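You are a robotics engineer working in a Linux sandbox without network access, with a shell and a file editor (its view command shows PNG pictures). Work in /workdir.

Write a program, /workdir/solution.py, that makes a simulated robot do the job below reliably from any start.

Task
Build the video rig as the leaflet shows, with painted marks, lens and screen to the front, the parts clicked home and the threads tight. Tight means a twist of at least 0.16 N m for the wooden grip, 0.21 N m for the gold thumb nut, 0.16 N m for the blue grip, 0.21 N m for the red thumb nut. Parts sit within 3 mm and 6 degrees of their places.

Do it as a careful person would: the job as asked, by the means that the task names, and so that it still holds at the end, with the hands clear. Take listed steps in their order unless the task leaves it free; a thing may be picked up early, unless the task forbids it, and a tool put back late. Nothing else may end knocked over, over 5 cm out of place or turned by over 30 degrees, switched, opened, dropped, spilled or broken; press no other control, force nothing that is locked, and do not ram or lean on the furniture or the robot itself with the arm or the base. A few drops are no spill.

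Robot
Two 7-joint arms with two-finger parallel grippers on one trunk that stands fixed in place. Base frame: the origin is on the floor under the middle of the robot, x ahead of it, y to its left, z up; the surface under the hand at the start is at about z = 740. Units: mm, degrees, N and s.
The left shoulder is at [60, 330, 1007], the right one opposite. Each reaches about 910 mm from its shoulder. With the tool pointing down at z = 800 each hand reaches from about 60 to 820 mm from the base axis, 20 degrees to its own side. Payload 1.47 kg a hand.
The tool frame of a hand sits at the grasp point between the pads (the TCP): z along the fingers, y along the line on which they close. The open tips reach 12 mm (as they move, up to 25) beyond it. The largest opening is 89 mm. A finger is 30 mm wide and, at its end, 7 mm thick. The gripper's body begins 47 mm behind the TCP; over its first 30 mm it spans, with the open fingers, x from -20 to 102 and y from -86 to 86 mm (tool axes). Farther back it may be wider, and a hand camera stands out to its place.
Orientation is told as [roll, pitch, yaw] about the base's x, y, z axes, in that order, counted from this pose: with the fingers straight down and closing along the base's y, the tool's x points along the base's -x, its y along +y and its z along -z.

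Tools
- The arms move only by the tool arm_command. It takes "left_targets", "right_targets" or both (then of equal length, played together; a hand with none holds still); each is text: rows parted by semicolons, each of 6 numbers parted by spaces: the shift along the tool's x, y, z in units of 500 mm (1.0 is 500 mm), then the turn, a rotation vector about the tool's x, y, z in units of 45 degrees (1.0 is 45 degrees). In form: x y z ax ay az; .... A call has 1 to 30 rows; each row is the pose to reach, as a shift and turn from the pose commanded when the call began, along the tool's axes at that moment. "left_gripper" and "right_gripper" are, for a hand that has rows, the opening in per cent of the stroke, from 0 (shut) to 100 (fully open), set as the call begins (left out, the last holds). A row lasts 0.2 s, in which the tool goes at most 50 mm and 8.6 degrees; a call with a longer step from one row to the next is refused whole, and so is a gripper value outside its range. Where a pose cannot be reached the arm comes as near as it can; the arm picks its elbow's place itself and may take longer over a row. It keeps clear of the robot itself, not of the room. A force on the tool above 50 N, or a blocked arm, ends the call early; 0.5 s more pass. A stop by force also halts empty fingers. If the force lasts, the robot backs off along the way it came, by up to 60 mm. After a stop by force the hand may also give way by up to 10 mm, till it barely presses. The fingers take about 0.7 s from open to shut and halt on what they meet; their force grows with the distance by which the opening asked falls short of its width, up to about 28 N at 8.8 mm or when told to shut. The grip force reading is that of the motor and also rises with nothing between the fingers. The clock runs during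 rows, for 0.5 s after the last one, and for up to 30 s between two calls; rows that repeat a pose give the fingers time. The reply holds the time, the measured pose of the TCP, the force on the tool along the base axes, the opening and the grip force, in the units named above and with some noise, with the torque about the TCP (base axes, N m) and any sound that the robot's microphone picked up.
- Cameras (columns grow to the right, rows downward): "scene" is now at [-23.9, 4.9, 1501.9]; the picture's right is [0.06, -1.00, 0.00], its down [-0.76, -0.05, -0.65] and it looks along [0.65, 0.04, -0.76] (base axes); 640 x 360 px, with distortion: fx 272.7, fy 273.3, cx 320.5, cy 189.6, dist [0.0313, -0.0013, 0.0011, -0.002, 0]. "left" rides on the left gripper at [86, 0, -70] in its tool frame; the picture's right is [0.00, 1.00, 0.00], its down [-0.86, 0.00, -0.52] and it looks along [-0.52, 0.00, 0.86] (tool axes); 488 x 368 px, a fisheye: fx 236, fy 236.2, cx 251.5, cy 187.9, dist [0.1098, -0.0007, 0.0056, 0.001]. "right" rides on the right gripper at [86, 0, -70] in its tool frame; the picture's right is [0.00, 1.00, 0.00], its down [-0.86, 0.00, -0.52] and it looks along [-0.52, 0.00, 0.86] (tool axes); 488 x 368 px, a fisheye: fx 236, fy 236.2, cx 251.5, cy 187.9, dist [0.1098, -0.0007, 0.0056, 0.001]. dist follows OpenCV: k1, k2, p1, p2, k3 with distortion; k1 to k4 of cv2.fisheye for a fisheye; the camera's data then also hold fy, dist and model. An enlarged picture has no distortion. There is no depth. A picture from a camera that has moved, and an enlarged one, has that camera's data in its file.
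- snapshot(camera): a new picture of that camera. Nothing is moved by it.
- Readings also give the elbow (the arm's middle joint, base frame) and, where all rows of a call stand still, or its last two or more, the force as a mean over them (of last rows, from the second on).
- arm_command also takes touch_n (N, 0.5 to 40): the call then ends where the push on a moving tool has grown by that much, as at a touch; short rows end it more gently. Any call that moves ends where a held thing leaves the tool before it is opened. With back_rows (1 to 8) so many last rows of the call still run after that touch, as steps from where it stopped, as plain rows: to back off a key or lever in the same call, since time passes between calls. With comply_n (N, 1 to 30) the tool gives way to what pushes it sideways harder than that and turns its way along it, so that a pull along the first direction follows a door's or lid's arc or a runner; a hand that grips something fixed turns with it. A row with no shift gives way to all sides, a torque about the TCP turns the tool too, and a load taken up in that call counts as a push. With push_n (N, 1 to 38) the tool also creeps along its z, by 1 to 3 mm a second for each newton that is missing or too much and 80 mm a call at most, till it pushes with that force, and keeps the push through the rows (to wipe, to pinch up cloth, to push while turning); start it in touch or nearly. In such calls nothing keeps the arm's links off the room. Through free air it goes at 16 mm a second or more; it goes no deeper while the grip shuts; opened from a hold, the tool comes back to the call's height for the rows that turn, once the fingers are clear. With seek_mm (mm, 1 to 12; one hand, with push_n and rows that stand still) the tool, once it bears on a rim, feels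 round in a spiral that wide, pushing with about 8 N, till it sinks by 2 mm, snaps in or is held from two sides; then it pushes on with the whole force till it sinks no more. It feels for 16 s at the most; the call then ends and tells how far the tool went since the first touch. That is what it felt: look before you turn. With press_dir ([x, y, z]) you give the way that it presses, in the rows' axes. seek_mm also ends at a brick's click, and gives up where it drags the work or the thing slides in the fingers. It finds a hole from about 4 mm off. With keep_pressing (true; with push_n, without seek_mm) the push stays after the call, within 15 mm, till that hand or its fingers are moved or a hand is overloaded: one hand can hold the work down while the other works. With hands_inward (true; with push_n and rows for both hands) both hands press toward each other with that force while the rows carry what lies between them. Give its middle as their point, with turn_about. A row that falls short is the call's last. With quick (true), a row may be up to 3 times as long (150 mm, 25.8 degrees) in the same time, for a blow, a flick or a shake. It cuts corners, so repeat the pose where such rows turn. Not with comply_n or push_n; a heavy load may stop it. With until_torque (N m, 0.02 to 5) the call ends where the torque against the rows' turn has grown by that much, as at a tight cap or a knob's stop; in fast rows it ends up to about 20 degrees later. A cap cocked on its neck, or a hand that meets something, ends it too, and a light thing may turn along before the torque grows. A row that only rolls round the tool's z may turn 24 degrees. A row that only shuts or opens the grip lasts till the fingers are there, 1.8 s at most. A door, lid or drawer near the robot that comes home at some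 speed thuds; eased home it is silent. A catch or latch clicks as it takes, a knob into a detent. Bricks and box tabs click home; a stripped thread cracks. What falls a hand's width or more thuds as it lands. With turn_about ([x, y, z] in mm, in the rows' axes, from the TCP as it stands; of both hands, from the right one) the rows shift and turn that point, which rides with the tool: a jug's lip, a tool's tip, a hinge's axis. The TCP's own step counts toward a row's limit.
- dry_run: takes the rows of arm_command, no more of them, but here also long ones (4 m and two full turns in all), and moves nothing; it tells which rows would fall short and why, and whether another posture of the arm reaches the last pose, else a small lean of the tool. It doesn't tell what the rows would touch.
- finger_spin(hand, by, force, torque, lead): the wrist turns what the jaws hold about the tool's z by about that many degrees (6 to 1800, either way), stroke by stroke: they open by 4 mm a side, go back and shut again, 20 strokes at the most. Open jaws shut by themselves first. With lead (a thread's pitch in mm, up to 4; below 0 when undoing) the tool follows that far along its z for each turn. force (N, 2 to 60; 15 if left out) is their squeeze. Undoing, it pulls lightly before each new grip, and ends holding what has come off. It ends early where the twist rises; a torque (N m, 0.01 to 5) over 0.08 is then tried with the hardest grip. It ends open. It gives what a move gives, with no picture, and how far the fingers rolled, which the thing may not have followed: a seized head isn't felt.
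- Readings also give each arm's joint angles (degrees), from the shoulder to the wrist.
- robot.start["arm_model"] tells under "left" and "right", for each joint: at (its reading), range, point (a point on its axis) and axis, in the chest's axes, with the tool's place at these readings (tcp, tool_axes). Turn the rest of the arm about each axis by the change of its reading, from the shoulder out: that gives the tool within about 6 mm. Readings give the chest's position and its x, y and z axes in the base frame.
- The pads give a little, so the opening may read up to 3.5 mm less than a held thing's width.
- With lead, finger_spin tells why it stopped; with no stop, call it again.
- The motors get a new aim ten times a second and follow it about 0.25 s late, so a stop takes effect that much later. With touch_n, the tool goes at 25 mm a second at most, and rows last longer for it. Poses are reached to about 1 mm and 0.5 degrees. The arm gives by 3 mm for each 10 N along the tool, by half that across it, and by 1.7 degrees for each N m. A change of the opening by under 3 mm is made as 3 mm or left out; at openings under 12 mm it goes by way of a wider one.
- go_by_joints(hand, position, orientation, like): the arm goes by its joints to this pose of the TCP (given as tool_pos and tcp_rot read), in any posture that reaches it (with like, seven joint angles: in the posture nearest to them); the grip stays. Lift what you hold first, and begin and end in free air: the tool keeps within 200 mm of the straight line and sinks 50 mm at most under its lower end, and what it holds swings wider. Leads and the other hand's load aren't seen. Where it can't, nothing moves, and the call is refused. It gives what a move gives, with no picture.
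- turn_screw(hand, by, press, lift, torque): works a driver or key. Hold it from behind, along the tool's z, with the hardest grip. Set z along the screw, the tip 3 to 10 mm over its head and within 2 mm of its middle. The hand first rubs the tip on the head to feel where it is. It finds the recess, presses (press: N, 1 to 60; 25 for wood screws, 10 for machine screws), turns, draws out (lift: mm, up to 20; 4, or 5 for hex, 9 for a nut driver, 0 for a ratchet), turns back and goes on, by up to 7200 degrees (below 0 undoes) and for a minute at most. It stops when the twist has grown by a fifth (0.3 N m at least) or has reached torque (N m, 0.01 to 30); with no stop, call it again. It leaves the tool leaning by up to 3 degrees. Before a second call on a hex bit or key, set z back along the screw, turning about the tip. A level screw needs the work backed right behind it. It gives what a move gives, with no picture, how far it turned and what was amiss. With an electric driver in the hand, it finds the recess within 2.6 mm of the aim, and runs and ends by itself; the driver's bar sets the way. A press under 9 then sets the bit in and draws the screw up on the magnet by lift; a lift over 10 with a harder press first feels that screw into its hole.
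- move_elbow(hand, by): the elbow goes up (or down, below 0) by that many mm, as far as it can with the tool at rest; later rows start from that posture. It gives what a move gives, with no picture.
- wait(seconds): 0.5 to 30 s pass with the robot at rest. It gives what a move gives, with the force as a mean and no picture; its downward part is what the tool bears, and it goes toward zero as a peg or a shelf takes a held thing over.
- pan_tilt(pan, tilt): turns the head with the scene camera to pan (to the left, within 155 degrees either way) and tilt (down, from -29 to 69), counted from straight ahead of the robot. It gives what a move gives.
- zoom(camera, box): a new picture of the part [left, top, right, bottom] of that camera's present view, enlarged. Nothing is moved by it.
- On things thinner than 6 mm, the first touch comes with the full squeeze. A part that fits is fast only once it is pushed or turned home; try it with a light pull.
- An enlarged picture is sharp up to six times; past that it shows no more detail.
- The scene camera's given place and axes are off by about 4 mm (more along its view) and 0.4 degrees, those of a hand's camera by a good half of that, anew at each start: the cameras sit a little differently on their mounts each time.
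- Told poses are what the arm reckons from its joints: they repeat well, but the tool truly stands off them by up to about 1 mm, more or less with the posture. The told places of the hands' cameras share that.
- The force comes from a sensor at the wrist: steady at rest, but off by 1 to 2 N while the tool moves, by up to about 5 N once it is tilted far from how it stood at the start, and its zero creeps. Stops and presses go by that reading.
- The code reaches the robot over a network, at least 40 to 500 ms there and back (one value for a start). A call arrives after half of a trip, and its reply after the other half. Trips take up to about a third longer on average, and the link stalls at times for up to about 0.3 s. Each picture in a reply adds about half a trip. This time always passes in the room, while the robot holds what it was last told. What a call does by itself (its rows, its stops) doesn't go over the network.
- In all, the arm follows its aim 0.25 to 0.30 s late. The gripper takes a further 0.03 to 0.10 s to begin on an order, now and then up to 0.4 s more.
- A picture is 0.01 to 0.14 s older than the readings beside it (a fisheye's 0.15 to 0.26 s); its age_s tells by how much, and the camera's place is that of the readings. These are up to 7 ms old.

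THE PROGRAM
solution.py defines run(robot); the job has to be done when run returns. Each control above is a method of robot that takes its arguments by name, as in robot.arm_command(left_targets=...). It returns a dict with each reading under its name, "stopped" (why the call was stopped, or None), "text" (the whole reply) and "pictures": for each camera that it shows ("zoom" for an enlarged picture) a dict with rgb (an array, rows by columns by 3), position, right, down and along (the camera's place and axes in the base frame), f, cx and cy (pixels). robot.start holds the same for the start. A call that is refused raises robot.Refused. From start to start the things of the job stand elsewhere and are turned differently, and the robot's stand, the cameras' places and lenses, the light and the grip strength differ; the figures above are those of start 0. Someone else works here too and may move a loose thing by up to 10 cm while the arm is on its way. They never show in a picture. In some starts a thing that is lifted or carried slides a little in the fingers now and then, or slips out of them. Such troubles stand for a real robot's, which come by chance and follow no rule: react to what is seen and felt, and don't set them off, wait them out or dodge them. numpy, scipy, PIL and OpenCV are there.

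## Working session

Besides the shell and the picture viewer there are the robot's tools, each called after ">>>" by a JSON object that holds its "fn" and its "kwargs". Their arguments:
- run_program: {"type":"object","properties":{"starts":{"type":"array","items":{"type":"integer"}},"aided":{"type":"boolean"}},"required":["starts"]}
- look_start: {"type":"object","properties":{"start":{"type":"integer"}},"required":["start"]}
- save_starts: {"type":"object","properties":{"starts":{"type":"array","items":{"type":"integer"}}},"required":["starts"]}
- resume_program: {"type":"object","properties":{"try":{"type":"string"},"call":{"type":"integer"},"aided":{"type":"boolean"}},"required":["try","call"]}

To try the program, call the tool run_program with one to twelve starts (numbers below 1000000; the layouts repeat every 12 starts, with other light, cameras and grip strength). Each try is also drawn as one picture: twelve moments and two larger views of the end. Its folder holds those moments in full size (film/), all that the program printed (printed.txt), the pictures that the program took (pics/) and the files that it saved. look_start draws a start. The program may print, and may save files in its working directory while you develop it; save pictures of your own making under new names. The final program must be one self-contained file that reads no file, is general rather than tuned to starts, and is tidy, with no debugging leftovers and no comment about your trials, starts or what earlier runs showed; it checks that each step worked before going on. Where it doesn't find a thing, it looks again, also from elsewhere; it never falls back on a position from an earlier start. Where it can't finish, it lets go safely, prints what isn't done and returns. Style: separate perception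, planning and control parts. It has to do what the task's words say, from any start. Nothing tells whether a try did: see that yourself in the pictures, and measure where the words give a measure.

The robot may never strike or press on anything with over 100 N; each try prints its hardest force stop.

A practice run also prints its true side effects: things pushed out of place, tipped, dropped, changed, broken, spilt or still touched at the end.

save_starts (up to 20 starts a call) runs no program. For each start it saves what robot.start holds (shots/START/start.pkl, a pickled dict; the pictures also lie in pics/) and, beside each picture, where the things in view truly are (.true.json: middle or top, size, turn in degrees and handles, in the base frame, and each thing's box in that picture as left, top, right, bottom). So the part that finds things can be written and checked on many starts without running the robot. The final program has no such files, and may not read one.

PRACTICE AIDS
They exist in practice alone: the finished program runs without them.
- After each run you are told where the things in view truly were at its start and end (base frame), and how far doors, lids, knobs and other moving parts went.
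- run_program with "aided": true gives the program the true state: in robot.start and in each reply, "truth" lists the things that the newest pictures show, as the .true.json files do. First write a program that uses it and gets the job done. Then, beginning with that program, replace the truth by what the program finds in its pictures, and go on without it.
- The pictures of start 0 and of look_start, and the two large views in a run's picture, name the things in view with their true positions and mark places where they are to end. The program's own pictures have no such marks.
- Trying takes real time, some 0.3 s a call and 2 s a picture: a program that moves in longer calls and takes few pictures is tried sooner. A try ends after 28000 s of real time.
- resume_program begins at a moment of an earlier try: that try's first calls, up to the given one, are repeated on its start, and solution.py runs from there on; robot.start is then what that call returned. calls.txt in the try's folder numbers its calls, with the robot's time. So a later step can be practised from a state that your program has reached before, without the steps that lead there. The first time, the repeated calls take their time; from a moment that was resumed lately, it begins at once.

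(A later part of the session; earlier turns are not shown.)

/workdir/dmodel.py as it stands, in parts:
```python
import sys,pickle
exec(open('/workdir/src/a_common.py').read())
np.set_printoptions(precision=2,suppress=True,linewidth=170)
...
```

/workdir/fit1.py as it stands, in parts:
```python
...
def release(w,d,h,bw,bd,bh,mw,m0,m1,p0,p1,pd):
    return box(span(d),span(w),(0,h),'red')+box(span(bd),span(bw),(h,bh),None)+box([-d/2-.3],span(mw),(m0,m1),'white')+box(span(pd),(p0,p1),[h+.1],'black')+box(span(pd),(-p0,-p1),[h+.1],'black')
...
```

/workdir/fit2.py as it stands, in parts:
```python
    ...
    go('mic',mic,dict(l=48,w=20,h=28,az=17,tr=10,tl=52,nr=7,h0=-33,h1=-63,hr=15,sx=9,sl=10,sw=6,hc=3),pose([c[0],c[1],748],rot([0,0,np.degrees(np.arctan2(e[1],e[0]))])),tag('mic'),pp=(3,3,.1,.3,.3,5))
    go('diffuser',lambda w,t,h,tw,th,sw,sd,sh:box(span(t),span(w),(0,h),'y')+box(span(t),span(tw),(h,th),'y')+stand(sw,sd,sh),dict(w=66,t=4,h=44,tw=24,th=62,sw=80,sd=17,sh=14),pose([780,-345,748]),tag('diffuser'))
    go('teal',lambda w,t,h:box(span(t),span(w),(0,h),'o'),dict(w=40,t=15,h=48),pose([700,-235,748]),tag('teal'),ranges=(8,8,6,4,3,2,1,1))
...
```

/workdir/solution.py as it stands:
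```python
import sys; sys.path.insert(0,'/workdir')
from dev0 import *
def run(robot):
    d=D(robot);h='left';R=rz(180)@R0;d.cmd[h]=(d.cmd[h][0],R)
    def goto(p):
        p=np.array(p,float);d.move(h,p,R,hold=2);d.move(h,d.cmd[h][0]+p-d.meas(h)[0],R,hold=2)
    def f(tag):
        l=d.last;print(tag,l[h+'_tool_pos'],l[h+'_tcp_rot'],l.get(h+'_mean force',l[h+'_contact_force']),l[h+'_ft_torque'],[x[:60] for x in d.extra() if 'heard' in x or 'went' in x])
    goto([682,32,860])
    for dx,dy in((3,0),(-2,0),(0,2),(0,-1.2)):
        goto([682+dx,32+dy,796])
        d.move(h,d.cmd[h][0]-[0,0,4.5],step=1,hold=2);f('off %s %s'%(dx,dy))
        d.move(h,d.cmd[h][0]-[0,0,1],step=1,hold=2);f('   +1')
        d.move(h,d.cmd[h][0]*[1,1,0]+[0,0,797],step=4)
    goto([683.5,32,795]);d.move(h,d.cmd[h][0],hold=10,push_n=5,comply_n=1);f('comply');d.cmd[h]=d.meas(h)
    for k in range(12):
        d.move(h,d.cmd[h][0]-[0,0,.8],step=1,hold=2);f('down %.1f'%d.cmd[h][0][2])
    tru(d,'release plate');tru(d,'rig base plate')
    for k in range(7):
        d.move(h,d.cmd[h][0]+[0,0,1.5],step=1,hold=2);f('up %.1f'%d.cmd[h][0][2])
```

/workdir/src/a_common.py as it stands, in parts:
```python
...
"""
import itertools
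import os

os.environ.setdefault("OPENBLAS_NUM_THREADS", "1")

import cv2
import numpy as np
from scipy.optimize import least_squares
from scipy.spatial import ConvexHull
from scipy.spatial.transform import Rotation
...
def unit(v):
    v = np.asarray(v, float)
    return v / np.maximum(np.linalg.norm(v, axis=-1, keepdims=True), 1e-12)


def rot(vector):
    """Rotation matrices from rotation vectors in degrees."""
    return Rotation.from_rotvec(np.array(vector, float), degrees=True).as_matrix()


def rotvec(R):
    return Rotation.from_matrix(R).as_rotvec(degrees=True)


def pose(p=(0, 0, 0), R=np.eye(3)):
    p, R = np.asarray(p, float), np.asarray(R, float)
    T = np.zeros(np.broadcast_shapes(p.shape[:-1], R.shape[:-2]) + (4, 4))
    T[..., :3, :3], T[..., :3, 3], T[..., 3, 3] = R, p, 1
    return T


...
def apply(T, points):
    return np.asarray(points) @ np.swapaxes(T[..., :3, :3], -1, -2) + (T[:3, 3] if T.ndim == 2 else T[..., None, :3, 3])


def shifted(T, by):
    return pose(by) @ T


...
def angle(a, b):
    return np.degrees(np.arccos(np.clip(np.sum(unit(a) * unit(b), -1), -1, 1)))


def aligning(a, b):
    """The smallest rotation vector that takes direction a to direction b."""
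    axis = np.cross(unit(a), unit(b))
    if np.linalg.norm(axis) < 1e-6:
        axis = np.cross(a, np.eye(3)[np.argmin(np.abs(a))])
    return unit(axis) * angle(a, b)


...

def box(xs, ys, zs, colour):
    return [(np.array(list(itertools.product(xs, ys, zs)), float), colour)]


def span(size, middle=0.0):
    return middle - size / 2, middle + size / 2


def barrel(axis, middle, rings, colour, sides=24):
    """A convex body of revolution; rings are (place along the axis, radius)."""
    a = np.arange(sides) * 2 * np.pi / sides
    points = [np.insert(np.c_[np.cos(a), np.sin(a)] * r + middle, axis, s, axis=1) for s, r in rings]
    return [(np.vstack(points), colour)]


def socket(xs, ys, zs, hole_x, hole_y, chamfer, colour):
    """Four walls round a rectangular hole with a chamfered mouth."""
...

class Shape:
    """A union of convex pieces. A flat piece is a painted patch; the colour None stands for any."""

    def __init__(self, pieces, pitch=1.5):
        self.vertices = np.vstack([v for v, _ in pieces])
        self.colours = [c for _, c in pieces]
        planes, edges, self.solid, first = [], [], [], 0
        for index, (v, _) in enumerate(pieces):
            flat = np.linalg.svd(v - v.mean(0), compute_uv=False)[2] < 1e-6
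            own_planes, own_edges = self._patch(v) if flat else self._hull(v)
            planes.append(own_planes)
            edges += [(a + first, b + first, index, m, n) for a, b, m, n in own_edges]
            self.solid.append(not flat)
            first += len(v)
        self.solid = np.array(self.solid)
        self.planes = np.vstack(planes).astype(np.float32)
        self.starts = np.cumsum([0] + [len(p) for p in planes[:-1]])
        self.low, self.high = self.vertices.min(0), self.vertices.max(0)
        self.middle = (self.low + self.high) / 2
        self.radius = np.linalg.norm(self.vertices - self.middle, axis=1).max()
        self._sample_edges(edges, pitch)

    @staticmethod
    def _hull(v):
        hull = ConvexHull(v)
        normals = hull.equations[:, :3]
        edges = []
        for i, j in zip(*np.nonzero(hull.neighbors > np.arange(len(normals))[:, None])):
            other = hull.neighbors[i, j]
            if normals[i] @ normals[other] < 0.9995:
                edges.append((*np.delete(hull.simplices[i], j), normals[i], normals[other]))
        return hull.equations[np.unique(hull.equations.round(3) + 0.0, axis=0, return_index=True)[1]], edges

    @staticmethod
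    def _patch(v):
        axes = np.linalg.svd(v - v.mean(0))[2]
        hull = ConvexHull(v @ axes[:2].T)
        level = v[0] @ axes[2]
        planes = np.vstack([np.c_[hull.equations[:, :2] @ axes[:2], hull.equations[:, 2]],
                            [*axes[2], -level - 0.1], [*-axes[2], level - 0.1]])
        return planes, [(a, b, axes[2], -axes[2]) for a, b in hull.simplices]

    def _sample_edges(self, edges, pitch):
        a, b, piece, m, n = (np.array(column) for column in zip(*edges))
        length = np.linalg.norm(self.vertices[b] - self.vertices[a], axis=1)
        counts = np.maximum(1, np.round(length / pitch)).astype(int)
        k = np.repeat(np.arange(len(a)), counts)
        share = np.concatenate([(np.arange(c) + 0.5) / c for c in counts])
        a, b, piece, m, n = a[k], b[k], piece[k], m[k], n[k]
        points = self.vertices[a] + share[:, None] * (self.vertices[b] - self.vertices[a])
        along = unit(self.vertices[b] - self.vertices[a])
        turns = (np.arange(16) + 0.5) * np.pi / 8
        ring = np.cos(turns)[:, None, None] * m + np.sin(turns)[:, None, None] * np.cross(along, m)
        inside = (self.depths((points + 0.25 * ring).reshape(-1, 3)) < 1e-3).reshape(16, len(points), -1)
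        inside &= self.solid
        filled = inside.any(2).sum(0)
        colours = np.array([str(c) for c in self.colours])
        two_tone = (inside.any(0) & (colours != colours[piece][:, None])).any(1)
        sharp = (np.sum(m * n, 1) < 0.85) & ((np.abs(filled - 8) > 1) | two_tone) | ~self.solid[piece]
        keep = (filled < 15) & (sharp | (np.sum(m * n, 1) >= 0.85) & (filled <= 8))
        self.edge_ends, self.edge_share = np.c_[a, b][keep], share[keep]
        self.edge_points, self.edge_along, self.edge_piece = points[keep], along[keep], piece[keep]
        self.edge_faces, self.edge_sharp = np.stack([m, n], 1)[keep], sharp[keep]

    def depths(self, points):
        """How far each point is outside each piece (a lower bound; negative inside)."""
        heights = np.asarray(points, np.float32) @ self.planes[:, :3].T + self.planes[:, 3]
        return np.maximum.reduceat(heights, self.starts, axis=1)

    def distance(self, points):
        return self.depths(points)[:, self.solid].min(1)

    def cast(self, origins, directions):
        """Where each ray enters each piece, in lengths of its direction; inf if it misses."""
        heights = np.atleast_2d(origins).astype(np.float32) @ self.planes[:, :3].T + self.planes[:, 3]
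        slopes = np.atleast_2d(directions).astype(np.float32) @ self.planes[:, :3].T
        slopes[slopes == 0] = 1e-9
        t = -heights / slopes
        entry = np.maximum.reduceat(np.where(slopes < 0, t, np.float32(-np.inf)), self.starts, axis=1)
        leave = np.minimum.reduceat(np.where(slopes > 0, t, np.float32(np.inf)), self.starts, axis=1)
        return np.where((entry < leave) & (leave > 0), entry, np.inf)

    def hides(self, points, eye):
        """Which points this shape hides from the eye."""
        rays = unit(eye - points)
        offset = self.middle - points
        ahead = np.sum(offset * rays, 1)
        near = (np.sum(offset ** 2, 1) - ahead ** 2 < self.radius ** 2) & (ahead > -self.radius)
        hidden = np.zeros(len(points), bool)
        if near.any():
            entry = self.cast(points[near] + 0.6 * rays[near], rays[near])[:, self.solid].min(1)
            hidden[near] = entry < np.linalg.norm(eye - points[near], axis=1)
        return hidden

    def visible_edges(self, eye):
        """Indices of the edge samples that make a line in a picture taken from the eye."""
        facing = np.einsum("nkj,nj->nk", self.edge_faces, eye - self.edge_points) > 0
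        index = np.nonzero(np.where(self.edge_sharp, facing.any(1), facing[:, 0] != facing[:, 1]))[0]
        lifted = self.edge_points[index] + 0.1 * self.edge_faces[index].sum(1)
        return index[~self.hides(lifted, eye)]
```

View /workdir/v/m0.png

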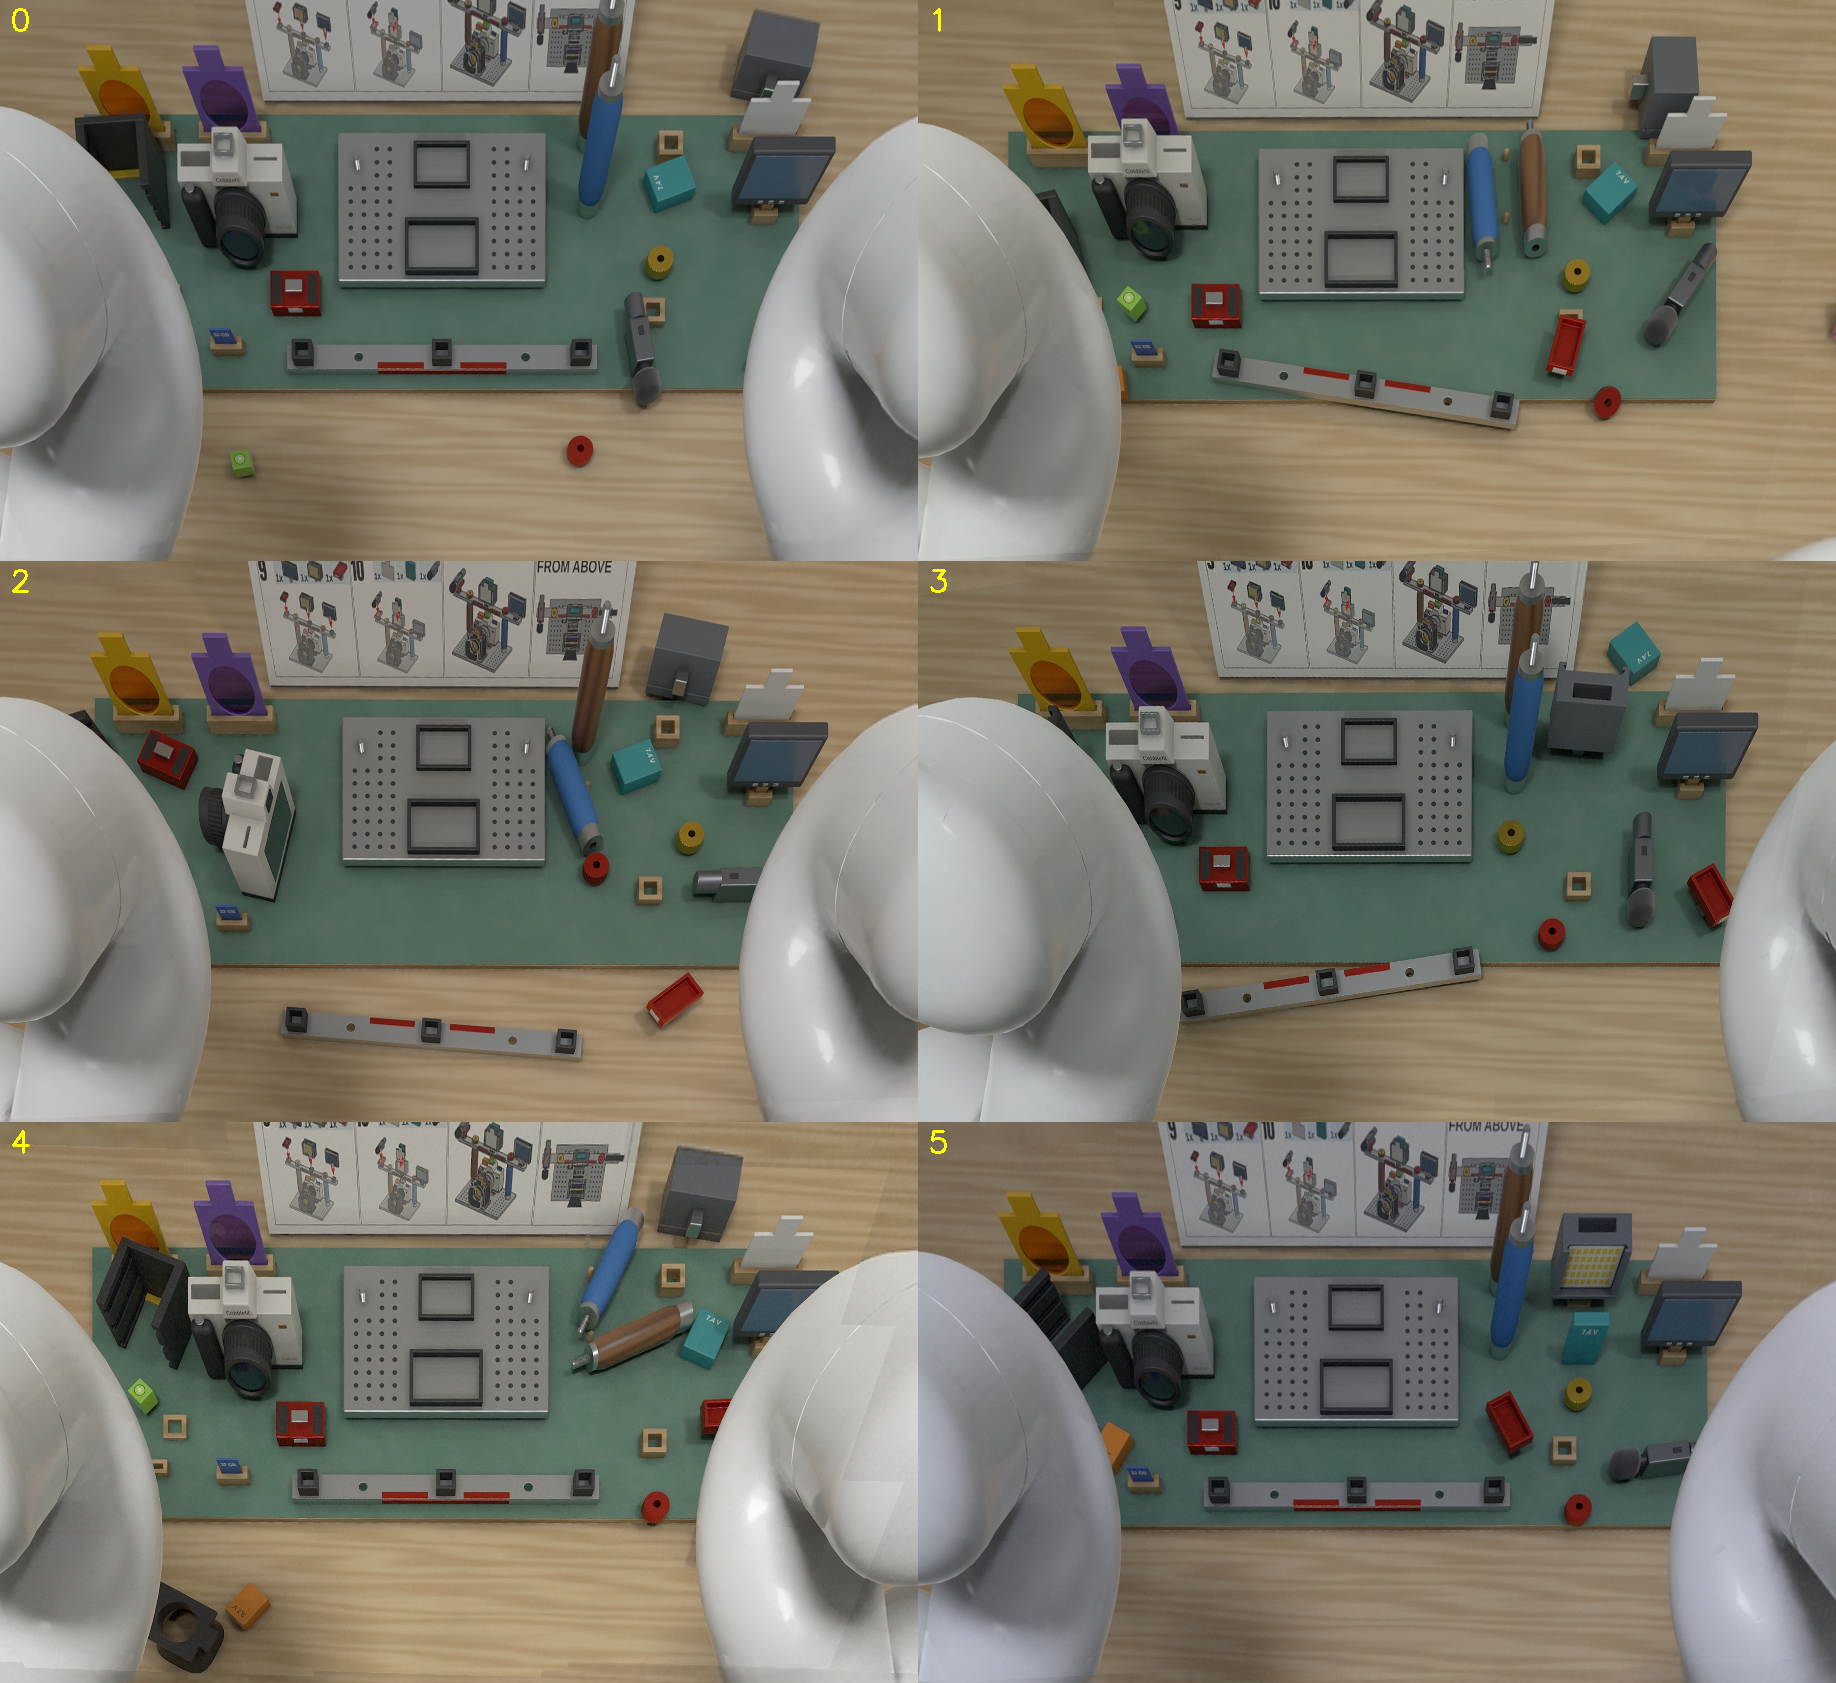

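```bash
cd /workdir
python3 - <<'EOF'
s=open('/workdir/src/a_common.py').read()
head=s[:s.index('class Shape:')]
head=head.replace("import itertools\nimport os\n","import itertools\nimport os\nfrom dataclasses import dataclass, field\nfrom functools import cached_property, lru_cache\n").replace("from scipy.optimize import least_squares\n","")
head=head.replace("def box(xs, ys, zs, colour):",'''def frame_along(direction):
    """A rotation whose z is the direction."""
    return rot(aligning(Z, direction))


def sphere(count):
    """Evenly spread directions."""
    k = np.arange(count) + 0.5
    z, a = 1 - 2 * k / count, k * np.pi * (3 - 5 ** 0.5)
    return np.c_[np.sqrt(1 - z * z) * np.cos(a), np.sqrt(1 - z * z) * np.sin(a), z]


def thinned(items, count):
    return items[np.linspace(0, len(items) - 1, count).astype(int)]


def box(xs, ys, zs, colour):''')
shape='''class Shape:
    """A union of convex pieces. A flat piece is a painted patch; the colour None stands for any."""

    def __init__(self, pieces):
        flat = [np.linalg.svd(v - v.mean(0), compute_uv=False)[2] < 1e-6 for v, _ in pieces]
        self.pieces = [pieces[i] for i in np.argsort(flat, kind="stable")]
        self.solids = len(pieces) - sum(flat)
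        self.colours = [c for _, c in self.pieces]
        self.vertices = np.vstack([v for v, _ in self.pieces[:self.solids]])
        self.low, self.high = self.vertices.min(0), self.vertices.max(0)
        self.middle = (self.low + self.high) / 2
        self.radius = np.linalg.norm(self.vertices - self.middle, axis=1).max()
        planes, edges = [], []
        for index, (v, _) in enumerate(self.pieces):
            own_planes, own_edges = self._hull(v) if index < self.solids else self._patch(v)
            planes.append(own_planes)
            edges += [(v[a], v[b], index, m, n) for a, b, m, n in own_edges]
        self.planes = np.vstack(planes).astype(np.float32)
        self.starts = np.cumsum([0] + [len(p) for p in planes])
        self._sample_edges(edges, max(1.2, self.radius / 80))

    @staticmethod
    def _hull(v):
        hull = ConvexHull(v)
        normals = hull.equations[:, :3]
        edges = []
        for i, j in zip(*np.nonzero(hull.neighbors > np.arange(len(normals))[:, None])):
            other = hull.neighbors[i, j]
            if normals[i] @ normals[other] < 0.9995:
                edges.append((*np.delete(hull.simplices[i], j), normals[i], normals[other]))
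        return hull.equations[np.unique(hull.equations.round(3) + 0.0, axis=0, return_index=True)[1]], edges

    @staticmethod
    def _patch(v):
        axes = np.linalg.svd(v - v.mean(0))[2]
        hull = ConvexHull(v @ axes[:2].T)
        level = v[0] @ axes[2]
        planes = np.vstack([np.c_[hull.equations[:, :2] @ axes[:2], hull.equations[:, 2]],
                            [*axes[2], -level - 0.1], [*-axes[2], level - 0.1]])
        return planes, [(a, b, axes[2], -axes[2]) for a, b in hull.simplices]

    def _sample_edges(self, edges, pitch):
        """Keeps points on the creases, on the borders of colours and on the facets of round faces."""
        a, b, piece, m, n = (np.array(column) for column in zip(*edges))
        length = np.linalg.norm(b - a, axis=1)
        counts = np.maximum(1, np.round(length / pitch)).astype(int)
        k = np.repeat(np.arange(len(a)), counts)
        share = np.concatenate([(np.arange(c) + 0.5) / c for c in counts])
        points, along, piece, m, n = a[k] + share[:, None] * (b - a)[k], unit(b - a)[k], piece[k], m[k], n[k]
        across = np.cross(along, m)
        inside = np.array([self.depths(points + 0.25 * (np.cos(t) * m + np.sin(t) * across)) < 1e-3
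                           for t in (np.arange(16) + 0.5) * np.pi / 8])
        filled = inside.any(2).sum(0)
        colours = np.array([str(c) for c in self.colours])
        two_tone = (inside.any(0) & (colours[:self.solids] != colours[piece][:, None])).any(1)
        crease = np.sum(m * n, 1) < 0.85
        sharp = crease & ((np.abs(filled - 8) > 1) | two_tone) | (piece >= self.solids)
        keep = (filled < 15) & (sharp | ~crease & (filled <= 8))
        self.edge_points, self.edge_along, self.edge_length = points[keep], along[keep], (length / counts)[k][keep]
        self.edge_faces, self.edge_sharp = np.stack([m, n], 1)[keep], sharp[keep]

    def depths(self, points):
        """How far each point is outside each solid piece (a lower bound; negative inside)."""
        planes = self.planes[:self.starts[self.solids]]
        heights = np.asarray(points, np.float32) @ planes[:, :3].T + planes[:, 3]
        return np.maximum.reduceat(heights, self.starts[:self.solids], axis=1)

    def distance(self, points):
        return self.depths(points).min(1)

    def cast(self, origins, directions, painted=False):
        """Where each ray enters each piece; inf if it misses."""
        count = len(self.pieces) if painted else self.solids
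        planes, starts = self.planes[:self.starts[count]], self.starts[:count]
        heights = np.atleast_2d(origins).astype(np.float32) @ planes[:, :3].T + planes[:, 3]
        slopes = np.atleast_2d(directions).astype(np.float32) @ planes[:, :3].T
        slopes[slopes == 0] = 1e-9
        t = -heights / slopes
        entry = np.maximum.reduceat(np.where(slopes < 0, t, np.float32(-np.inf)), starts, axis=1)
        leave = np.minimum.reduceat(np.where(slopes > 0, t, np.float32(np.inf)), starts, axis=1)
        return np.where((entry < leave) & (leave > 0), entry, np.inf)

    def scan(self, R, pitch, painted=False):
        """A depth map, seen against the z of R: its two scales, the heights (nan if empty), the pieces hit."""
        corners = self.vertices @ R
        low, high = corners.min(0), corners.max(0)
        us, vs = (np.linspace(a + 0.2, b - 0.2, int((b - a) / pitch) + 2) for a, b in zip(low[:2], high[:2]))
        origins = np.array(list(itertools.product(us, vs, [high[2] + 1]))) @ R.T
        entry = np.vstack([self.cast(chunk, -R[:, 2], painted) for chunk in np.array_split(origins, len(origins) // 2000 + 1)])
        heights = np.where(np.isfinite(entry.min(1)), high[2] + 1 - entry.min(1), np.nan)
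        return us, vs, heights.reshape(len(us), -1), entry.argmin(1).reshape(len(us), -1)

    def surface(self, R, pitch, painted=False):
        """The points seen against the z of R, the piece of each and the area that each stands for."""
        us, vs, heights, piece = self.scan(R, pitch, painted)
        i, j = np.nonzero(np.isfinite(heights))
        area = (us[-1] - us[0]) * (vs[-1] - vs[0]) / heights.size
        return np.c_[us[i], vs[j], heights[i, j]] @ R.T, piece[i, j], area

    @cached_property
    def skin(self):
        """Points all over the outside, for checking clearances."""
        sides = [self.surface(frame_along(d), 3.5)[0] for d in (X, -X, Y, -Y, Z, -Z)]
        points = np.vstack([self.vertices, self.edge_points[self.edge_sharp][::2]] + sides)
        return points[np.sort(np.unique(np.floor(points / 1.5), axis=0, return_index=True)[1])]

    def hides(self, points, eye):
        """Which points this shape hides from the eye."""
        rays = unit(eye - points)
        offset = self.middle - points
        ahead = np.sum(offset * rays, 1)
        near = (np.sum(offset ** 2, 1) - ahead ** 2 < self.radius ** 2) & (ahead > -self.radius)
        hidden = np.zeros(len(points), bool)
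        if near.any():
            entry = self.cast(points[near] + 0.6 * rays[near], rays[near]).min(1)
            hidden[near] = entry < np.linalg.norm(eye - points[near], axis=1)
        return hidden

    def visible_edges(self, eye, most=500):
        """Indices of edge samples that make a line in a picture from the eye, and the length of each."""
        facing = np.einsum("nkj,nj->nk", self.edge_faces, eye - self.edge_points) > 0
        index = np.nonzero(np.where(self.edge_sharp, facing.any(1), facing[:, 0] != facing[:, 1]))[0]
        step = len(index) // most + 1
        index = index[::step]
        index = index[~self.hides(self.edge_points[index] + 0.1 * self.edge_faces[index].sum(1), eye)]
        return index, self.edge_length[index] * step
'''
open('/workdir/src/a_common.py','w').write(head+shape)
EOF
cat > src/b_parts.py <<'EOF'


# ======================================================================================================
# The kit
# ======================================================================================================

STUD_X, STUD_Y, SHOE_Y = 45.0, 98.0, 161.0
PLATE_SIZE = (170.0, 240.0, 12.0)
MAT_THICKNESS = 8.0


def disc(axis, middle, place, radius, colour, sides=24):
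    return barrel(axis, middle, [(place, radius)], colour, sides)


def shoe(x, y, zs, outer, colour):
    return socket(span(outer, x), span(outer, y), zs, span(15, x), span(15, y), 0.0, colour)


def foot(height):
    return box(span(13.6), span(13.6), (0, height), None)


def plate_model():
    pieces = box(span(PLATE_SIZE[0]), span(PLATE_SIZE[1]), (0, PLATE_SIZE[2]), "steel")
    for x, depth, width in ((-50, 53.2, 77.2), (45, 43.2, 57.2)):
        pieces += socket(span(depth + 8, x), span(width + 8), (12, 17), span(depth, x), span(width), 0.0, "black")
    for side in (1, -1):
        pieces += barrel(2, (STUD_X, side * STUD_Y), [(12, 3), (25, 3)], None, 12)
        for x, y in itertools.product(range(-70, 70, 15), (60, 75, 90, 105)):
            if y < 80 or x < 15:
                pieces += disc(2, (x, side * y), 12.2, 2.5, "black", 8)
    return pieces


def holder_model():
    pieces = box(span(51.5), span(75.8), (0, 8), "black") + box((-25.75, -22.5), span(55.8), (8, 15.6), "yellow")
    for side in (1, -1):
        pieces += box(span(51.5), (side * 32.5, side * 37.9), (8, 77.5), "black")
        for rib in ((-25.75, -20.5), (-14.5, -3), (3, 14.5), (20.5, 25.75)):
            pieces += box(rib, (side * 27.9, side * 32.5), (8, 77.5), "black")
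    return pieces


def release_model():
    return (box(span(41.6), span(55.6), (0, 13.7), "red") + box(span(13.8), span(19.6), (13.7, 18.6), None)
            + box([-21.2], span(16), (6, 11), "white")
            + box(span(34), (15, 25), [13.9], "black") + box(span(34), (-25, -15), [13.9], "black"))


def camera_model():
    depth = span(39.8)
    prism = np.vstack([box((-22.8, 20.8), span(36.8), [65], None)[0][0], box((-17, 20.8), span(27.4), [79.7], None)[0][0]])
    return (box(depth, span(111.7), (0, 4), "black") + box(depth, span(111.7), (4, 30), "white")
            + socket(depth, (0, 55.85), (30, 65), span(16, 4), span(31, 37), 0.0, "white")
            + socket(depth, (-55.85, 0), (30, 65), span(3.4, 4), span(24.8, -38), 0.0, "white")
            + [(prism, "white")] + shoe(1, 0, (79.7, 85.3), 19.5, None)
            + barrel(0, (0, 34.4), [(-19.9, 25), (-61.5, 25)], "black")
            + barrel(2, (-22, 43), [(1, 9), (4, 12), (55, 12), (61, 7)], "black", 16)
            + box([20.1], span(76), (12, 58), None))


def card_model(size, colour):
    return box(span(size[0]), span(size[1]), (0, size[2]), colour)


def tabbed_model(size, tab, colour):
    return card_model(size, colour) + box(span(size[0]), span(tab[0]), (size[2], tab[1]), colour)


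def filter_model(colour):
    glass = disc(0, (0, 39.6), -2.5, 25.3, None) + disc(0, (0, 39.6), 2.5, 25.3, None)
    return tabbed_model((4.8, 63.6, 73.4), (25.5, 91.4), colour) + glass


def hood_model():
    a = np.arange(32) * np.pi / 16
    c, s = np.cos(a), np.sin(a)
    mouth = 36 * (np.abs(c) ** 3.6 + np.abs(s) ** 3.6) ** (-1 / 3.6)
    flare = np.vstack([np.c_[0 * a - 12, 25.7 * c, 39.8 + 25.7 * s], np.c_[0 * a - 38, mouth * c, 39.8 + mouth * s]])
    return (tabbed_model((4.8, 63.6, 73.5), (25.5, 85.5), "black") + [(flare, "black")]
            + barrel(0, (0, 39.8), [(-12, 25.7), (-2.4, 25.7)], "black") + disc(0, (0, 39.8), 2.5, 23.3, None))


def level_model():
    return (box(span(20.6), span(20.6), (6, 21.7), "lime") + box(span(13.6), span(13.6), (0, 6), None)
            + disc(2, (0, 0), 21.8, 6.1, None, 16))


def grip_model(colour):
    return (barrel(2, (0, 0), [(0, 12.3), (17, 12.3)], None)
            + barrel(2, (0, 0), [(17, 12.8), (28, 14.9), (108, 14.9), (119, 13)], colour)
            + barrel(2, (0, 0), [(119, 12.5), (125, 12.5)], None) + barrel(2, (0, 0), [(125, 3), (146, 3)], None, 12))


def bar_model():
    pieces = box(span(28), span(360), (0, 9.6), "steel")
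    for y in (-SHOE_Y, 0, SHOE_Y):
        pieces += shoe(0, y, (9.6, 22.5), 22, "black")
    for side in (1, -1):
        marks = (side * 21, side * 75.5)
        pieces += disc(2, (0, side * STUD_Y), 9.7, 5, None, 16) + box((-14, -6.3), marks, [9.7], "red")
        pieces += box([-14.1], marks, (1, 9.6), "red")
    return pieces


def nut_model(colour):
    return (barrel(2, (0, 0), [(4, 14.7), (14.7, 14.7)], colour) + barrel(2, (0, 0), [(0, 10), (4, 10)], colour)
            + disc(2, (0, 0), 14.8, 4.3, None, 16) + disc(2, (0, 0), -0.1, 4.3, None, 16))


def mount_model():
    return (socket(span(58), span(30.5), (21.8, 28.4), span(51), span(23), 0.0, "red") + foot(18.3)
            + box(span(58), span(30.5), (18.3, 21.8), "red") + box([-29.3], span(16), (20.5, 26), "white"))


def light_model():
    pieces = (socket(span(33.5), span(75.4), (30, 67.6), span(15.7, 4), span(41), 0.0, "grey") + foot(18.4)
              + box(span(33.5), span(75.4), (18.4, 30), "grey") + box((-25.3, -16.75), span(75.4), (18.4, 21.2), "grey")
              + box([-17], span(61), (22, 63), "leds"))
    for side in (1, -1):
        pieces += box((-22.2, -16.75), (side * 33.6, side * 37.7), (21.2, 67.6), "grey")
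        pieces += box((-25.3, -22.2), (side * 30, side * 37.7), (21.2, 67.6), "grey")
    return pieces


def monitor_model():
    return box(span(15.8), span(86.3), (18.6, 74.8), "grey") + box([-8.1], span(78), (24, 70.3), "screen") + foot(18.6)


def mic_model():
    axis = (0, 16.9)
    return (box(span(49), span(20.5), (0, 25.4), "metal") + barrel(0, axis, [(24.5, 10.4), (50.7, 10.4)], "metal")
            + barrel(0, axis, [(-33.5, 7), (-24.5, 7)], "black") + box(span(10.2, 9.3), span(6.4), [25.7], "black")
            + barrel(0, axis, [(-63.1, 7), (-61, 11.4), (-56, 14.9), (-37, 14.9), (-33.5, 11.3)], "grey"))


def stand_model(depth, width, height):
    return socket(span(depth), span(width), (0, height), span(depth - 12), span(width - 12), 0.0, "wood")


@dataclass(eq=False)
class Part:
    """A kind of thing, and how it goes into the rig."""
    name: str
    model: list
    parent: str = None
    seat: tuple = (0, 0, 0)     # its place in the parent's frame
    entry: float = 0.0          # how far it goes into or over its parent
    joint: str = "click"        # "click", "thread" or "lay"
    turns: int = 1              # in how many turns about z it looks the same
    press: tuple = ()           # points on its top where it can be pressed home
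    mark: tuple = None          # the box of the mark on its front, its colour, and the share that the colour covers
    tight: float = 0.0          # the twist that its thread needs
    travel: float = 0.0         # how far its thread draws it down

    @cached_property
    def shape(self):
        return Shape(self.model)

    @cached_property
    def bulk(self):
        """Its centre of mass and a guess of its weight."""
        axes = [np.linspace(a, b, 25)[1::2] for a, b in zip(self.shape.low, self.shape.high)]
        grid = np.array(list(itertools.product(*axes)))
        inside = self.shape.distance(grid) < 0
        return grid[inside].mean(0), inside.mean() * np.prod(self.shape.high - self.shape.low) * 1e-5

    @cached_property
    def spins(self):
        """The turns that leave it as it is."""
        return pose(R=rot(np.outer(np.arange(self.turns) * 360 / self.turns, Z)))

    @cached_property
    def faces(self):
        """The ways in which it can lie: its downward direction, and the lean in degrees that topples it."""
        vertices, centre = self.shape.vertices, self.bulk[0]
        found = []
        for *down, offset in np.unique(ConvexHull(vertices).equations.round(4) + 0.0, axis=0):
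            R = frame_along(down)
            base = (vertices[vertices @ down + offset > -0.3] - centre) @ R
            room = -ConvexHull(base[:, :2], qhull_options="QJ").equations[:, 2].max()
            found.append((np.array(down), np.degrees(np.arctan2(room, base[:, 2].max()))))
        faces = []
        for down, lean in sorted(found, key=lambda face: -face[1]):
            if lean > 2 and all(angle(self.spins[:, :3, :3] @ down, other).min() > 14 for other, _ in faces):
                faces.append((down, lean))
        return faces


def label(size, colour):
    return ([-size[0] / 2], span(size[1] * 0.6), (size[2] - 16, size[2] - 6)), colour, 0.15


ORANGE, TEAL, CARD = (14.6, 29.7, 43.7), (14.4, 39.5, 47.5), (2.1, 23.8, 31.7)
ROUND = 24
PLATE = Part("base plate", plate_model())
KIT = [
    Part("filter holder", holder_model(), "base plate", (-50, 0, 13), 4,
         press=[(0, 0, 8)], mark=(([-25.75], span(50), (9, 14.5)), "yellow", 0.9)),
    Part("release plate", release_model(), "base plate", (45, 0, 13), 4,
         press=[(0, 0, 19)], mark=(([-21.2], span(13), (7, 10)), "white", 0.9)),
    Part("camera", camera_model(), "release plate", (0, 0, 14), 5, press=[(1, 0, 86)]),
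    Part("orange battery", card_model(ORANGE, "orange"), "camera", (4, 37, 31), 34,
         press=[(0, 0, 44)], mark=label(ORANGE, "black")),
    Part("bubble level", level_model(), "camera", (1, 0, 80), 6, turns=4, press=[(0, 0, 22)]),
    Part("memory card", card_model(CARD, "blue"), "camera", (4, -38, 43), 22,
         press=[(0, 0, 32)], mark=label(CARD, "white")),
    Part("purple filter", filter_model("purple"), "filter holder", (17.5, 0, 8), 70, turns=2, press=[(0, 0, 92)]),
    Part("yellow filter", filter_model("yellow"), "filter holder", (0, 0, 8), 70, turns=2, press=[(0, 0, 92)]),
    Part("lens hood", hood_model(), "filter holder", (-17.5, 0, 8), 70, press=[(0, 0, 86)]),
    Part("wooden grip", grip_model("brown"), "base plate", (STUD_X, STUD_Y, 12), 13, "thread", ROUND, tight=0.16, travel=6),
    Part("blue grip", grip_model("blue"), "base plate", (STUD_X, -STUD_Y, 12), 13, "thread", ROUND, tight=0.16, travel=6),
    Part("top bar", bar_model(), "base plate", (STUD_X, 0, 137), 21, "lay",
         mark=(((-13, -7.5), (25, 72), [9.7]), "red", 0.9)),
    Part("gold thumb nut", nut_model("gold"), "top bar", (0, STUD_Y, 10), 11, "thread", ROUND, tight=0.21, travel=6),
    Part("red thumb nut", nut_model("red"), "top bar", (0, -STUD_Y, 10), 11, "thread", ROUND, tight=0.21, travel=6),
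    Part("mic mount", mount_model(), "top bar", (0, SHOE_Y, 10), 13,
         press=[(0, 0, 22)], mark=(([-29.3], span(12), (21.5, 25)), "white", 0.9)),
    Part("LED light", light_model(), "top bar", (0, 0, 10), 13, press=[(0, 0, 68)]),
    Part("monitor", monitor_model(), "top bar", (0, -SHOE_Y, 10), 13,
         press=[(0, 0, 75)], mark=(([-8.1], span(70), (28, 66)), "screen", 0.9)),
    Part("diffuser", tabbed_model((3.9, 65.4, 45), (23.5, 61.5), "white"), "LED light", (-19.5, 0, 21.2), 46,
         turns=2, press=[(0, 0, 62)]),
    Part("teal battery", card_model(TEAL, "teal"), "LED light", (4, 0, 32), 36,
         press=[(0, 0, 48)], mark=label(TEAL, "white")),
    Part("microphone", mic_model(), "mic mount", (0, 0, 21.8), 6.6, press=[(0, 0, 26)]),
]
PARTS = {part.name: part for part in [PLATE] + KIT}
STANDS = [Part("stand", stand_model(18.4, 77.6, 15.2), turns=2), Part("stand", stand_model(14.7, 36.2, 11.3), turns=2),
          Part("stand", stand_model(27, 27, 11.2), turns=4)]
EOF
cat > src/c_robot.py <<'EOF'


# ======================================================================================================
# The robot's build
# ======================================================================================================

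DOWN = np.diag([-1.0, 1.0, -1.0])       # the tool's axes at roll, pitch and yaw 0
SIDE = {"left": 1, "right": -1}
STROKE = 89.0
ARM_LENGTH, HAND_LENGTH, WRIST_OFFSET = 648.8, 247.0, 76.0
HAND_CAMERA = pose((86, 0, -70), np.array([[0, 1, 0], [-0.8555, 0, -0.5178], [-0.5178, 0, 0.8555]]).T)


def shoulder(hand):
    return np.array([60.0, 330.0 * SIDE[hand], 1007.0])


def upright_tool(position, yaw):
    """The tool pointing straight down."""
    return pose(position, rot(np.multiply.outer(yaw, Z)) @ DOWN)


def lean(T):
    return angle(T[..., :3, 2], -Z)


def posture(hand, T):
    """For tool poses: how much farther the arm could stretch, the roll of its last joint, and its wrist."""
    away = np.einsum("...ji,...j", T[..., :3, :3], T[..., :3, 3] - shoulder(hand))
    radial = np.hypot(away[..., 0], away[..., 1])
    slack = ARM_LENGTH - np.hypot(away[..., 2] - HAND_LENGTH, radial - WRIST_OFFSET)
    local = -WRIST_OFFSET * unit(away * [1, 1, 0]) - HAND_LENGTH * Z
    wrist = T[..., :3, 3] + np.einsum("...ij,...j", T[..., :3, :3], local)
    return slack, np.degrees(np.arctan2(away[..., 1], away[..., 0])), wrist


def reaches(hand, T, slack=12.0, roll=152.0):
    spare, turn, wrist = posture(hand, T)
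    return (spare > slack) & (spare < 400) & (np.abs(turn) < roll) & (wrist[..., 2] > 880) & (lean(T) < 66)


def fingertip(opening):
    """How far the fingertips reach beyond the tool's origin."""
    return 25.3 - 55 * (1 - np.sqrt(1 - ((np.minimum(opening, STROKE) / 2 - 9) / 55) ** 2))


def finger_boxes(opening):
    """The fingers and the palm as boxes (low and high corner) in the half y > 0 of the tool's frame."""
    tip, half, knee = fingertip(opening), opening / 2, 51 + 0.42 * opening
    return np.array([[(-15, half, tip - 40), (15, half + 6.5, tip)],
                     [(-7.5, half, tip - 40), (7.5, half + 12.5, tip - 12)],
                     [(-14, half + 1.5, tip - 60), (14, half + 16, tip - 38)],
                     [(-14, -1, -62), (14, half + 2, tip - 58)],
                     [(-8, half + 12, -90), (8, (half + 16 + knee) / 2, tip - 48)],
                     [(-8, half + 12, -90), (8, knee, -32 - 0.3 * opening)],
                     [(-22, -1, -150), (22, 52, -45)]])


def hand_boxes(opening):
    """The whole hand with its camera and flange."""
    return np.vstack([finger_boxes(opening),
                      [[(-37, -1, -150), (37, 52, -75)], [(-57, -1, -118), (-30, 22, -80)], [(70, -1, -100), (112, 15, -60)],
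                       [(30, -1, -122), (86, 15, -85)], [(-42, -1, -290), (42, 42, -150)]]])
EOF
cat > build.py <<'EOF'
import glob,sys
def text(upto='z'):
    return ''.join(open(f).read() for f in sorted(glob.glob('/workdir/src/*.py')) if f.split('/')[-1][0]<=upto)
if __name__=='__main__':
    t=text();open('/workdir/rig.py','w').write(t)
    if len(sys.argv)>1:open('/workdir/solution.py','w').write(t)
    print(len(t.split('\n')),'lines')
EOF
python3 build.py; python3 -c "
import time;from rig import *
np.set_printoptions(precision=2,suppress=True,linewidth=200)
for p in PARTS.values():
    t=time.time();s=p.shape;t1=time.time();n=len(s.skin)
    print(p.name,len(s.planes),len(s.edge_points),n,'%.2f %.2f'%(t1-t,time.time()-t1),p.bulk[0].round(0),round(p.bulk[1],2),' '.join('%s:%d'%(d.round(1)+0,l) for d,l in p.faces).replace('  ',' ').replace('. ',' '))
"
```

```text
561 lines
base plate 722 2808 9120 0.06 0.03 [-0.  0.  7.] 5.31 [ 0 0 -1.]:85 [-0.1 0  1 ]:71 [-1 0 0.]:3 [1 0 0.]:3 [ 0 -1 0.]:2 [0 1 0.]:2
filter holder 72 2786 2996 0.05 0.01 [-0.  0. 31.] 0.96 [-1 0 0.]:50 [1 0 0.]:50 [ 0 0 -1.]:39 [ 0 -1 0.]:33 [0 1 0.]:33 [0 0 1.]:28
release plate 30 674 938 0.00 0.00 [0. 0. 7.] 0.33 [ 0 0 -1.]:70 [0 0 1.]:31 [-1 0 0.]:17 [1 0 0.]:17 [ 0 -1 0.]:12 [0 1 0.]:12
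camera 172 4339 4425 0.16 0.02 [-10.  -0.  33.] 3.85 [1 0 0.]:47 [-1 0 0.]:24 [ 0 0 -1.]:16 [-0.6 -0.8 0 ]:15 [-0.6 0.8 0 ]:11 [ 0 -1 0.]:10 [0 1 0.]:10 [-0.4 0  0.9]:6 [-0.4 -0.3 0.9]:5 [-0.4 0.3 0.9]:4 [0.5 0 0.9]:4 [-0.3 1  0 ]:2
orange battery 6 292 556 0.00 0.00 [ 0.  0. 22.] 0.19 [-1 0 0.]:63 [1 0 0.]:63 [ 0 -1 0.]:26 [0 1 0.]:26 [0 0 1.]:18 [ 0 0 -1.]:18
bubble level 30 328 324 0.00 0.00 [-0. -0. 12.] 0.08 [0 0 1.]:47 [-1 0 0.]:30 [ 0 0 -1.]:29
memory card 6 192 235 0.00 0.00 [ 0. -0. 16.] 0.02 [-1 0 0.]:84 [1 0 0.]:84 [ 0 -1 0.]:5 [0 1 0.]:5 [0 0 1.]:3 [ 0 0 -1.]:3
purple filter 64 836 1403 0.00 0.01 [-0. -0. 41.] 0.25 [-1 0 0.]:85 [ 0 -1 0.]:4 [ 0 0 -1.]:3 [0 0 1.]:2
yellow filter 64 836 1403 0.01 0.00 [-0. -0. 41.] 0.25 [-1 0 0.]:85 [ 0 -1 0.]:4 [ 0 0 -1.]:3 [0 0 1.]:2
lens hood 130 2848 2205 0.02 0.01 [-20.   0.  40.] 1.24 [-1 0 0.]:63 [1 0 0.]:55 [ 0.1 -1  0 ]:27 [0.1 1 0 ]:27 [-0.1 0 -1 ]:20 [-0.3 0  1 ]:11 [-0.1 0.5 0.8]:5 [-0.1 -0.5 0.8]:5
wooden grip 140 3312 1492 0.04 0.01 [-0. -0. 63.] 0.79 [ 0 0 -1.]:10 [ 0.8 -0.6 0 ]:7
blue grip 140 3312 1492 0.04 0.01 [-0. -0. 63.] 0.79 [ 0 0 -1.]:10 [ 0.8 -0.6 0 ]:7
top bar 138 1648 3557 0.03 0.01 [0. 0. 5.] 1.02 [ 0 0 -1.]:68 [0 0 1.]:32 [-1 0 0.]:16 [1 0 0.]:16
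gold thumb nut 88 560 403 0.01 0.00 [-0. -0.  8.] 0.09 [0 0 1.]:65 [ 0 0 -1.]:50 [-0.6 -0.8 0 ]:7
red thumb nut 88 560 403 0.01 0.00 [-0. -0.  8.] 0.09 [0 0 1.]:65 [ 0 0 -1.]:50 [-0.6 -0.8 0 ]:7
mic mount 42 812 846 0.01 0.00 [-0. -0. 19.] 0.11 [0 0 1.]:58 [ 0  0.9 -0.4]:21 [ 0 -0.9 -0.4]:21 [-0.6 0 -0.8]:19 [ 0.6 0 -0.8]:19 [ 0 0 -1.]:19 [ 0 -1 0.]:2 [0 1 0.]:2
LED light 72 1790 2467 0.03 0.01 [-3.  0. 40.] 1.18 [1 0 0.]:46 [-1 0 0.]:43 [0 0 1.]:35 [ 0 -1 0.]:27 [0 1 0.]:27 [ 0  0.5 -0.9]:14 [ 0 -0.5 -0.9]:14 [ 0 0 -1.]:5
monitor 18 888 1672 0.00 0.01 [-0.  0. 45.] 0.8 [-1 0 0.]:73 [1 0 0.]:73 [0 0 1.]:14 [ 0 -1 0.]:10 [0 1 0.]:10 [ 0  0.5 -0.9]:9 [ 0 -0.5 -0.9]:9 [ 0 0 -1.]:8
diffuser 12 454 923 0.00 0.00 [-0. -0. 26.] 0.13 [-1 0 0.]:85 [ 0 0 -1.]:4 [ 0 -1 0.]:3 [ 0 -0.6 0.8]:3 [0 0 1.]:3
teal battery 6 340 724 0.00 0.00 [-0. -0. 24.] 0.27 [-1 0 0.]:69 [1 0 0.]:69 [ 0 -1 0.]:20 [0 1 0.]:20 [0 0 1.]:16 [ 0 0 -1.]:16
microphone 162 2218 1419 0.03 0.01 [-12.  -0.  15.] 0.54 [ 0 0 -1.]:34 [ 0.1 -1 -0.1]:12 [ 0.1 1 -0.1]:12 [0 0.4 0.9]:9 [ 0 -0.4 0.9]:9 [1 0 0.]:7 [-1 0 0.]:5 [ 0.1 -0.1 1 ]:5 [0.1 0.1 1 ]:5 [ 0.1 -1  0.2]:4 [0.1 1 0.2]:4 [0 0.6 0.8]:3 [ 0 -0.6 0.8]:3
```

```bash
cd /workdir; cat > data1.py <<'EOF'
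import sys; sys.path.insert(0,'/workdir')
from rig import *
import pickle
def run(robot):
    last=robot.start;shots=[]
    def rpy(T):return [float(x) for x in Rotation.from_matrix(T[:3,:3]@DOWN).as_euler('xyz',degrees=True)]
    def cur(h):return pose(last[h+'_tool_pos'],Rotation.from_euler('xyz',last[h+'_tcp_rot'],degrees=True).as_matrix()@DOWN)
    def goj(h,T):
        nonlocal last
        s=SIDE[h];a=T[:3,3]-shoulder(h);like=[-s*np.degrees(np.arctan2(a[1],a[0])),10,0,100,0,70,s*float(posture(h,T)[1])]
        last=robot.go_by_joints(hand=h,position=[float(x) for x in T[:3,3]],orientation=rpy(T),like=[float(x) for x in like]);print(h,last[h+'_joint angles'],np.round(like),last['t'])
    def shoot(cam,b,tag):
        r=robot.zoom(camera=cam,box=[int(x) for x in b]);shots.append(dict(r['pictures']['zoom'],cam=cam,tag=tag,last={k:v for k,v in last.items() if k not in('pictures','text','truth','arm_model')}))
    def park(h):goj(h,upright_tool((300,620*SIDE[h],1060),180+50*SIDE[h]))
    for h in HANDS:park(h)
    last=robot.pan_tilt(pan=0,tilt=50);p=robot.snapshot(camera='scene');truth=p['truth'];p=p['pictures']['scene'];shots.append(dict(p,cam='scene',tag='whole'))
    C=pose(p['position'],np.c_[p['right'],p['down'],p['along']])
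    q=apply(inv(C),np.array(list(itertools.product((330,900),(-540,580),(740,850)))));u=q[:,:2]/q[:,2:]*p['f']+[p['cx'],p['cy']]
    lo,hi=np.maximum(u.min(0),0),np.minimum(u.max(0),[640,360]);xs=np.linspace(lo[0],hi[0],4);ys=np.linspace(lo[1],hi[1],3)
    for i in range(3):
        for j in range(2):shoot('scene',[xs[i]-2,ys[j]-2,xs[i+1]+2,ys[j+1]+2],'head')
    b=[t for t in truth if t['name']=='rig base plate'][0]['centre'];b=np.array([b[0],b[1],760.])
    for h in HANDS:
        for x,tau in((520,10),(640,30)):
            R=rot(-tau*Y)@rot(180*Z)@DOWN;goj(h,pose(np.array([x,290*SIDE[h],1180])-R@HAND_CAMERA[:3,3],R))
            for x0 in(70,247):shoot(h,[x0,30,x0+186,216],'top')
        cands=[]
        for az,el,sp in itertools.product(range(0,360,20),(50,65,80,89),range(0,360,30)):
            d=rot(az*Z)@rot(el*Y)@X;R=frame_along(d)@rot(sp*Z)@rot(-12*X);T=pose(b-300*d,R)@inv(HAND_CAMERA)
            if reaches(h,T,25,140) and lean(T)<45 and T[2,3]>935 and T[0,3]<700:cands.append(T)
        cands=np.array(cands);ch=[cands[np.argmin(lean(cands))]]
        for k in range(3):ch.append(cands[np.argmax(np.min([gap(cands,c)[1]+angle(cands[:,:3,2],c[:3,2]) for c in ch],0))])
        ch.sort(key=lambda T:posture(h,T)[1])
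        for T in ch:
            goj(h,shifted(T,[-30,0,70]));A=cur(h);d=inv(A)@T
            rows=[np.r_[d[:3,3]*s/500,rotvec(d[:3,:3])*s/45] for s in(.33,.66,1,1)]
            last=robot.arm_command(**{h+'_targets':';'.join(' '.join('%.6f'%x for x in r) for r in rows)})
            shoot(h,[141,28,361,248],'plate')
            last=robot.arm_command(**{h+'_targets':';'.join(' '.join('%.6f'%x for x in -r) for r in rows)})
        park(h)
    pickle.dump(dict(shots=shots,truth=truth),open('data.pkl','wb'))
EOF
cp data1.py solution.py
```

```text
(no output)
```

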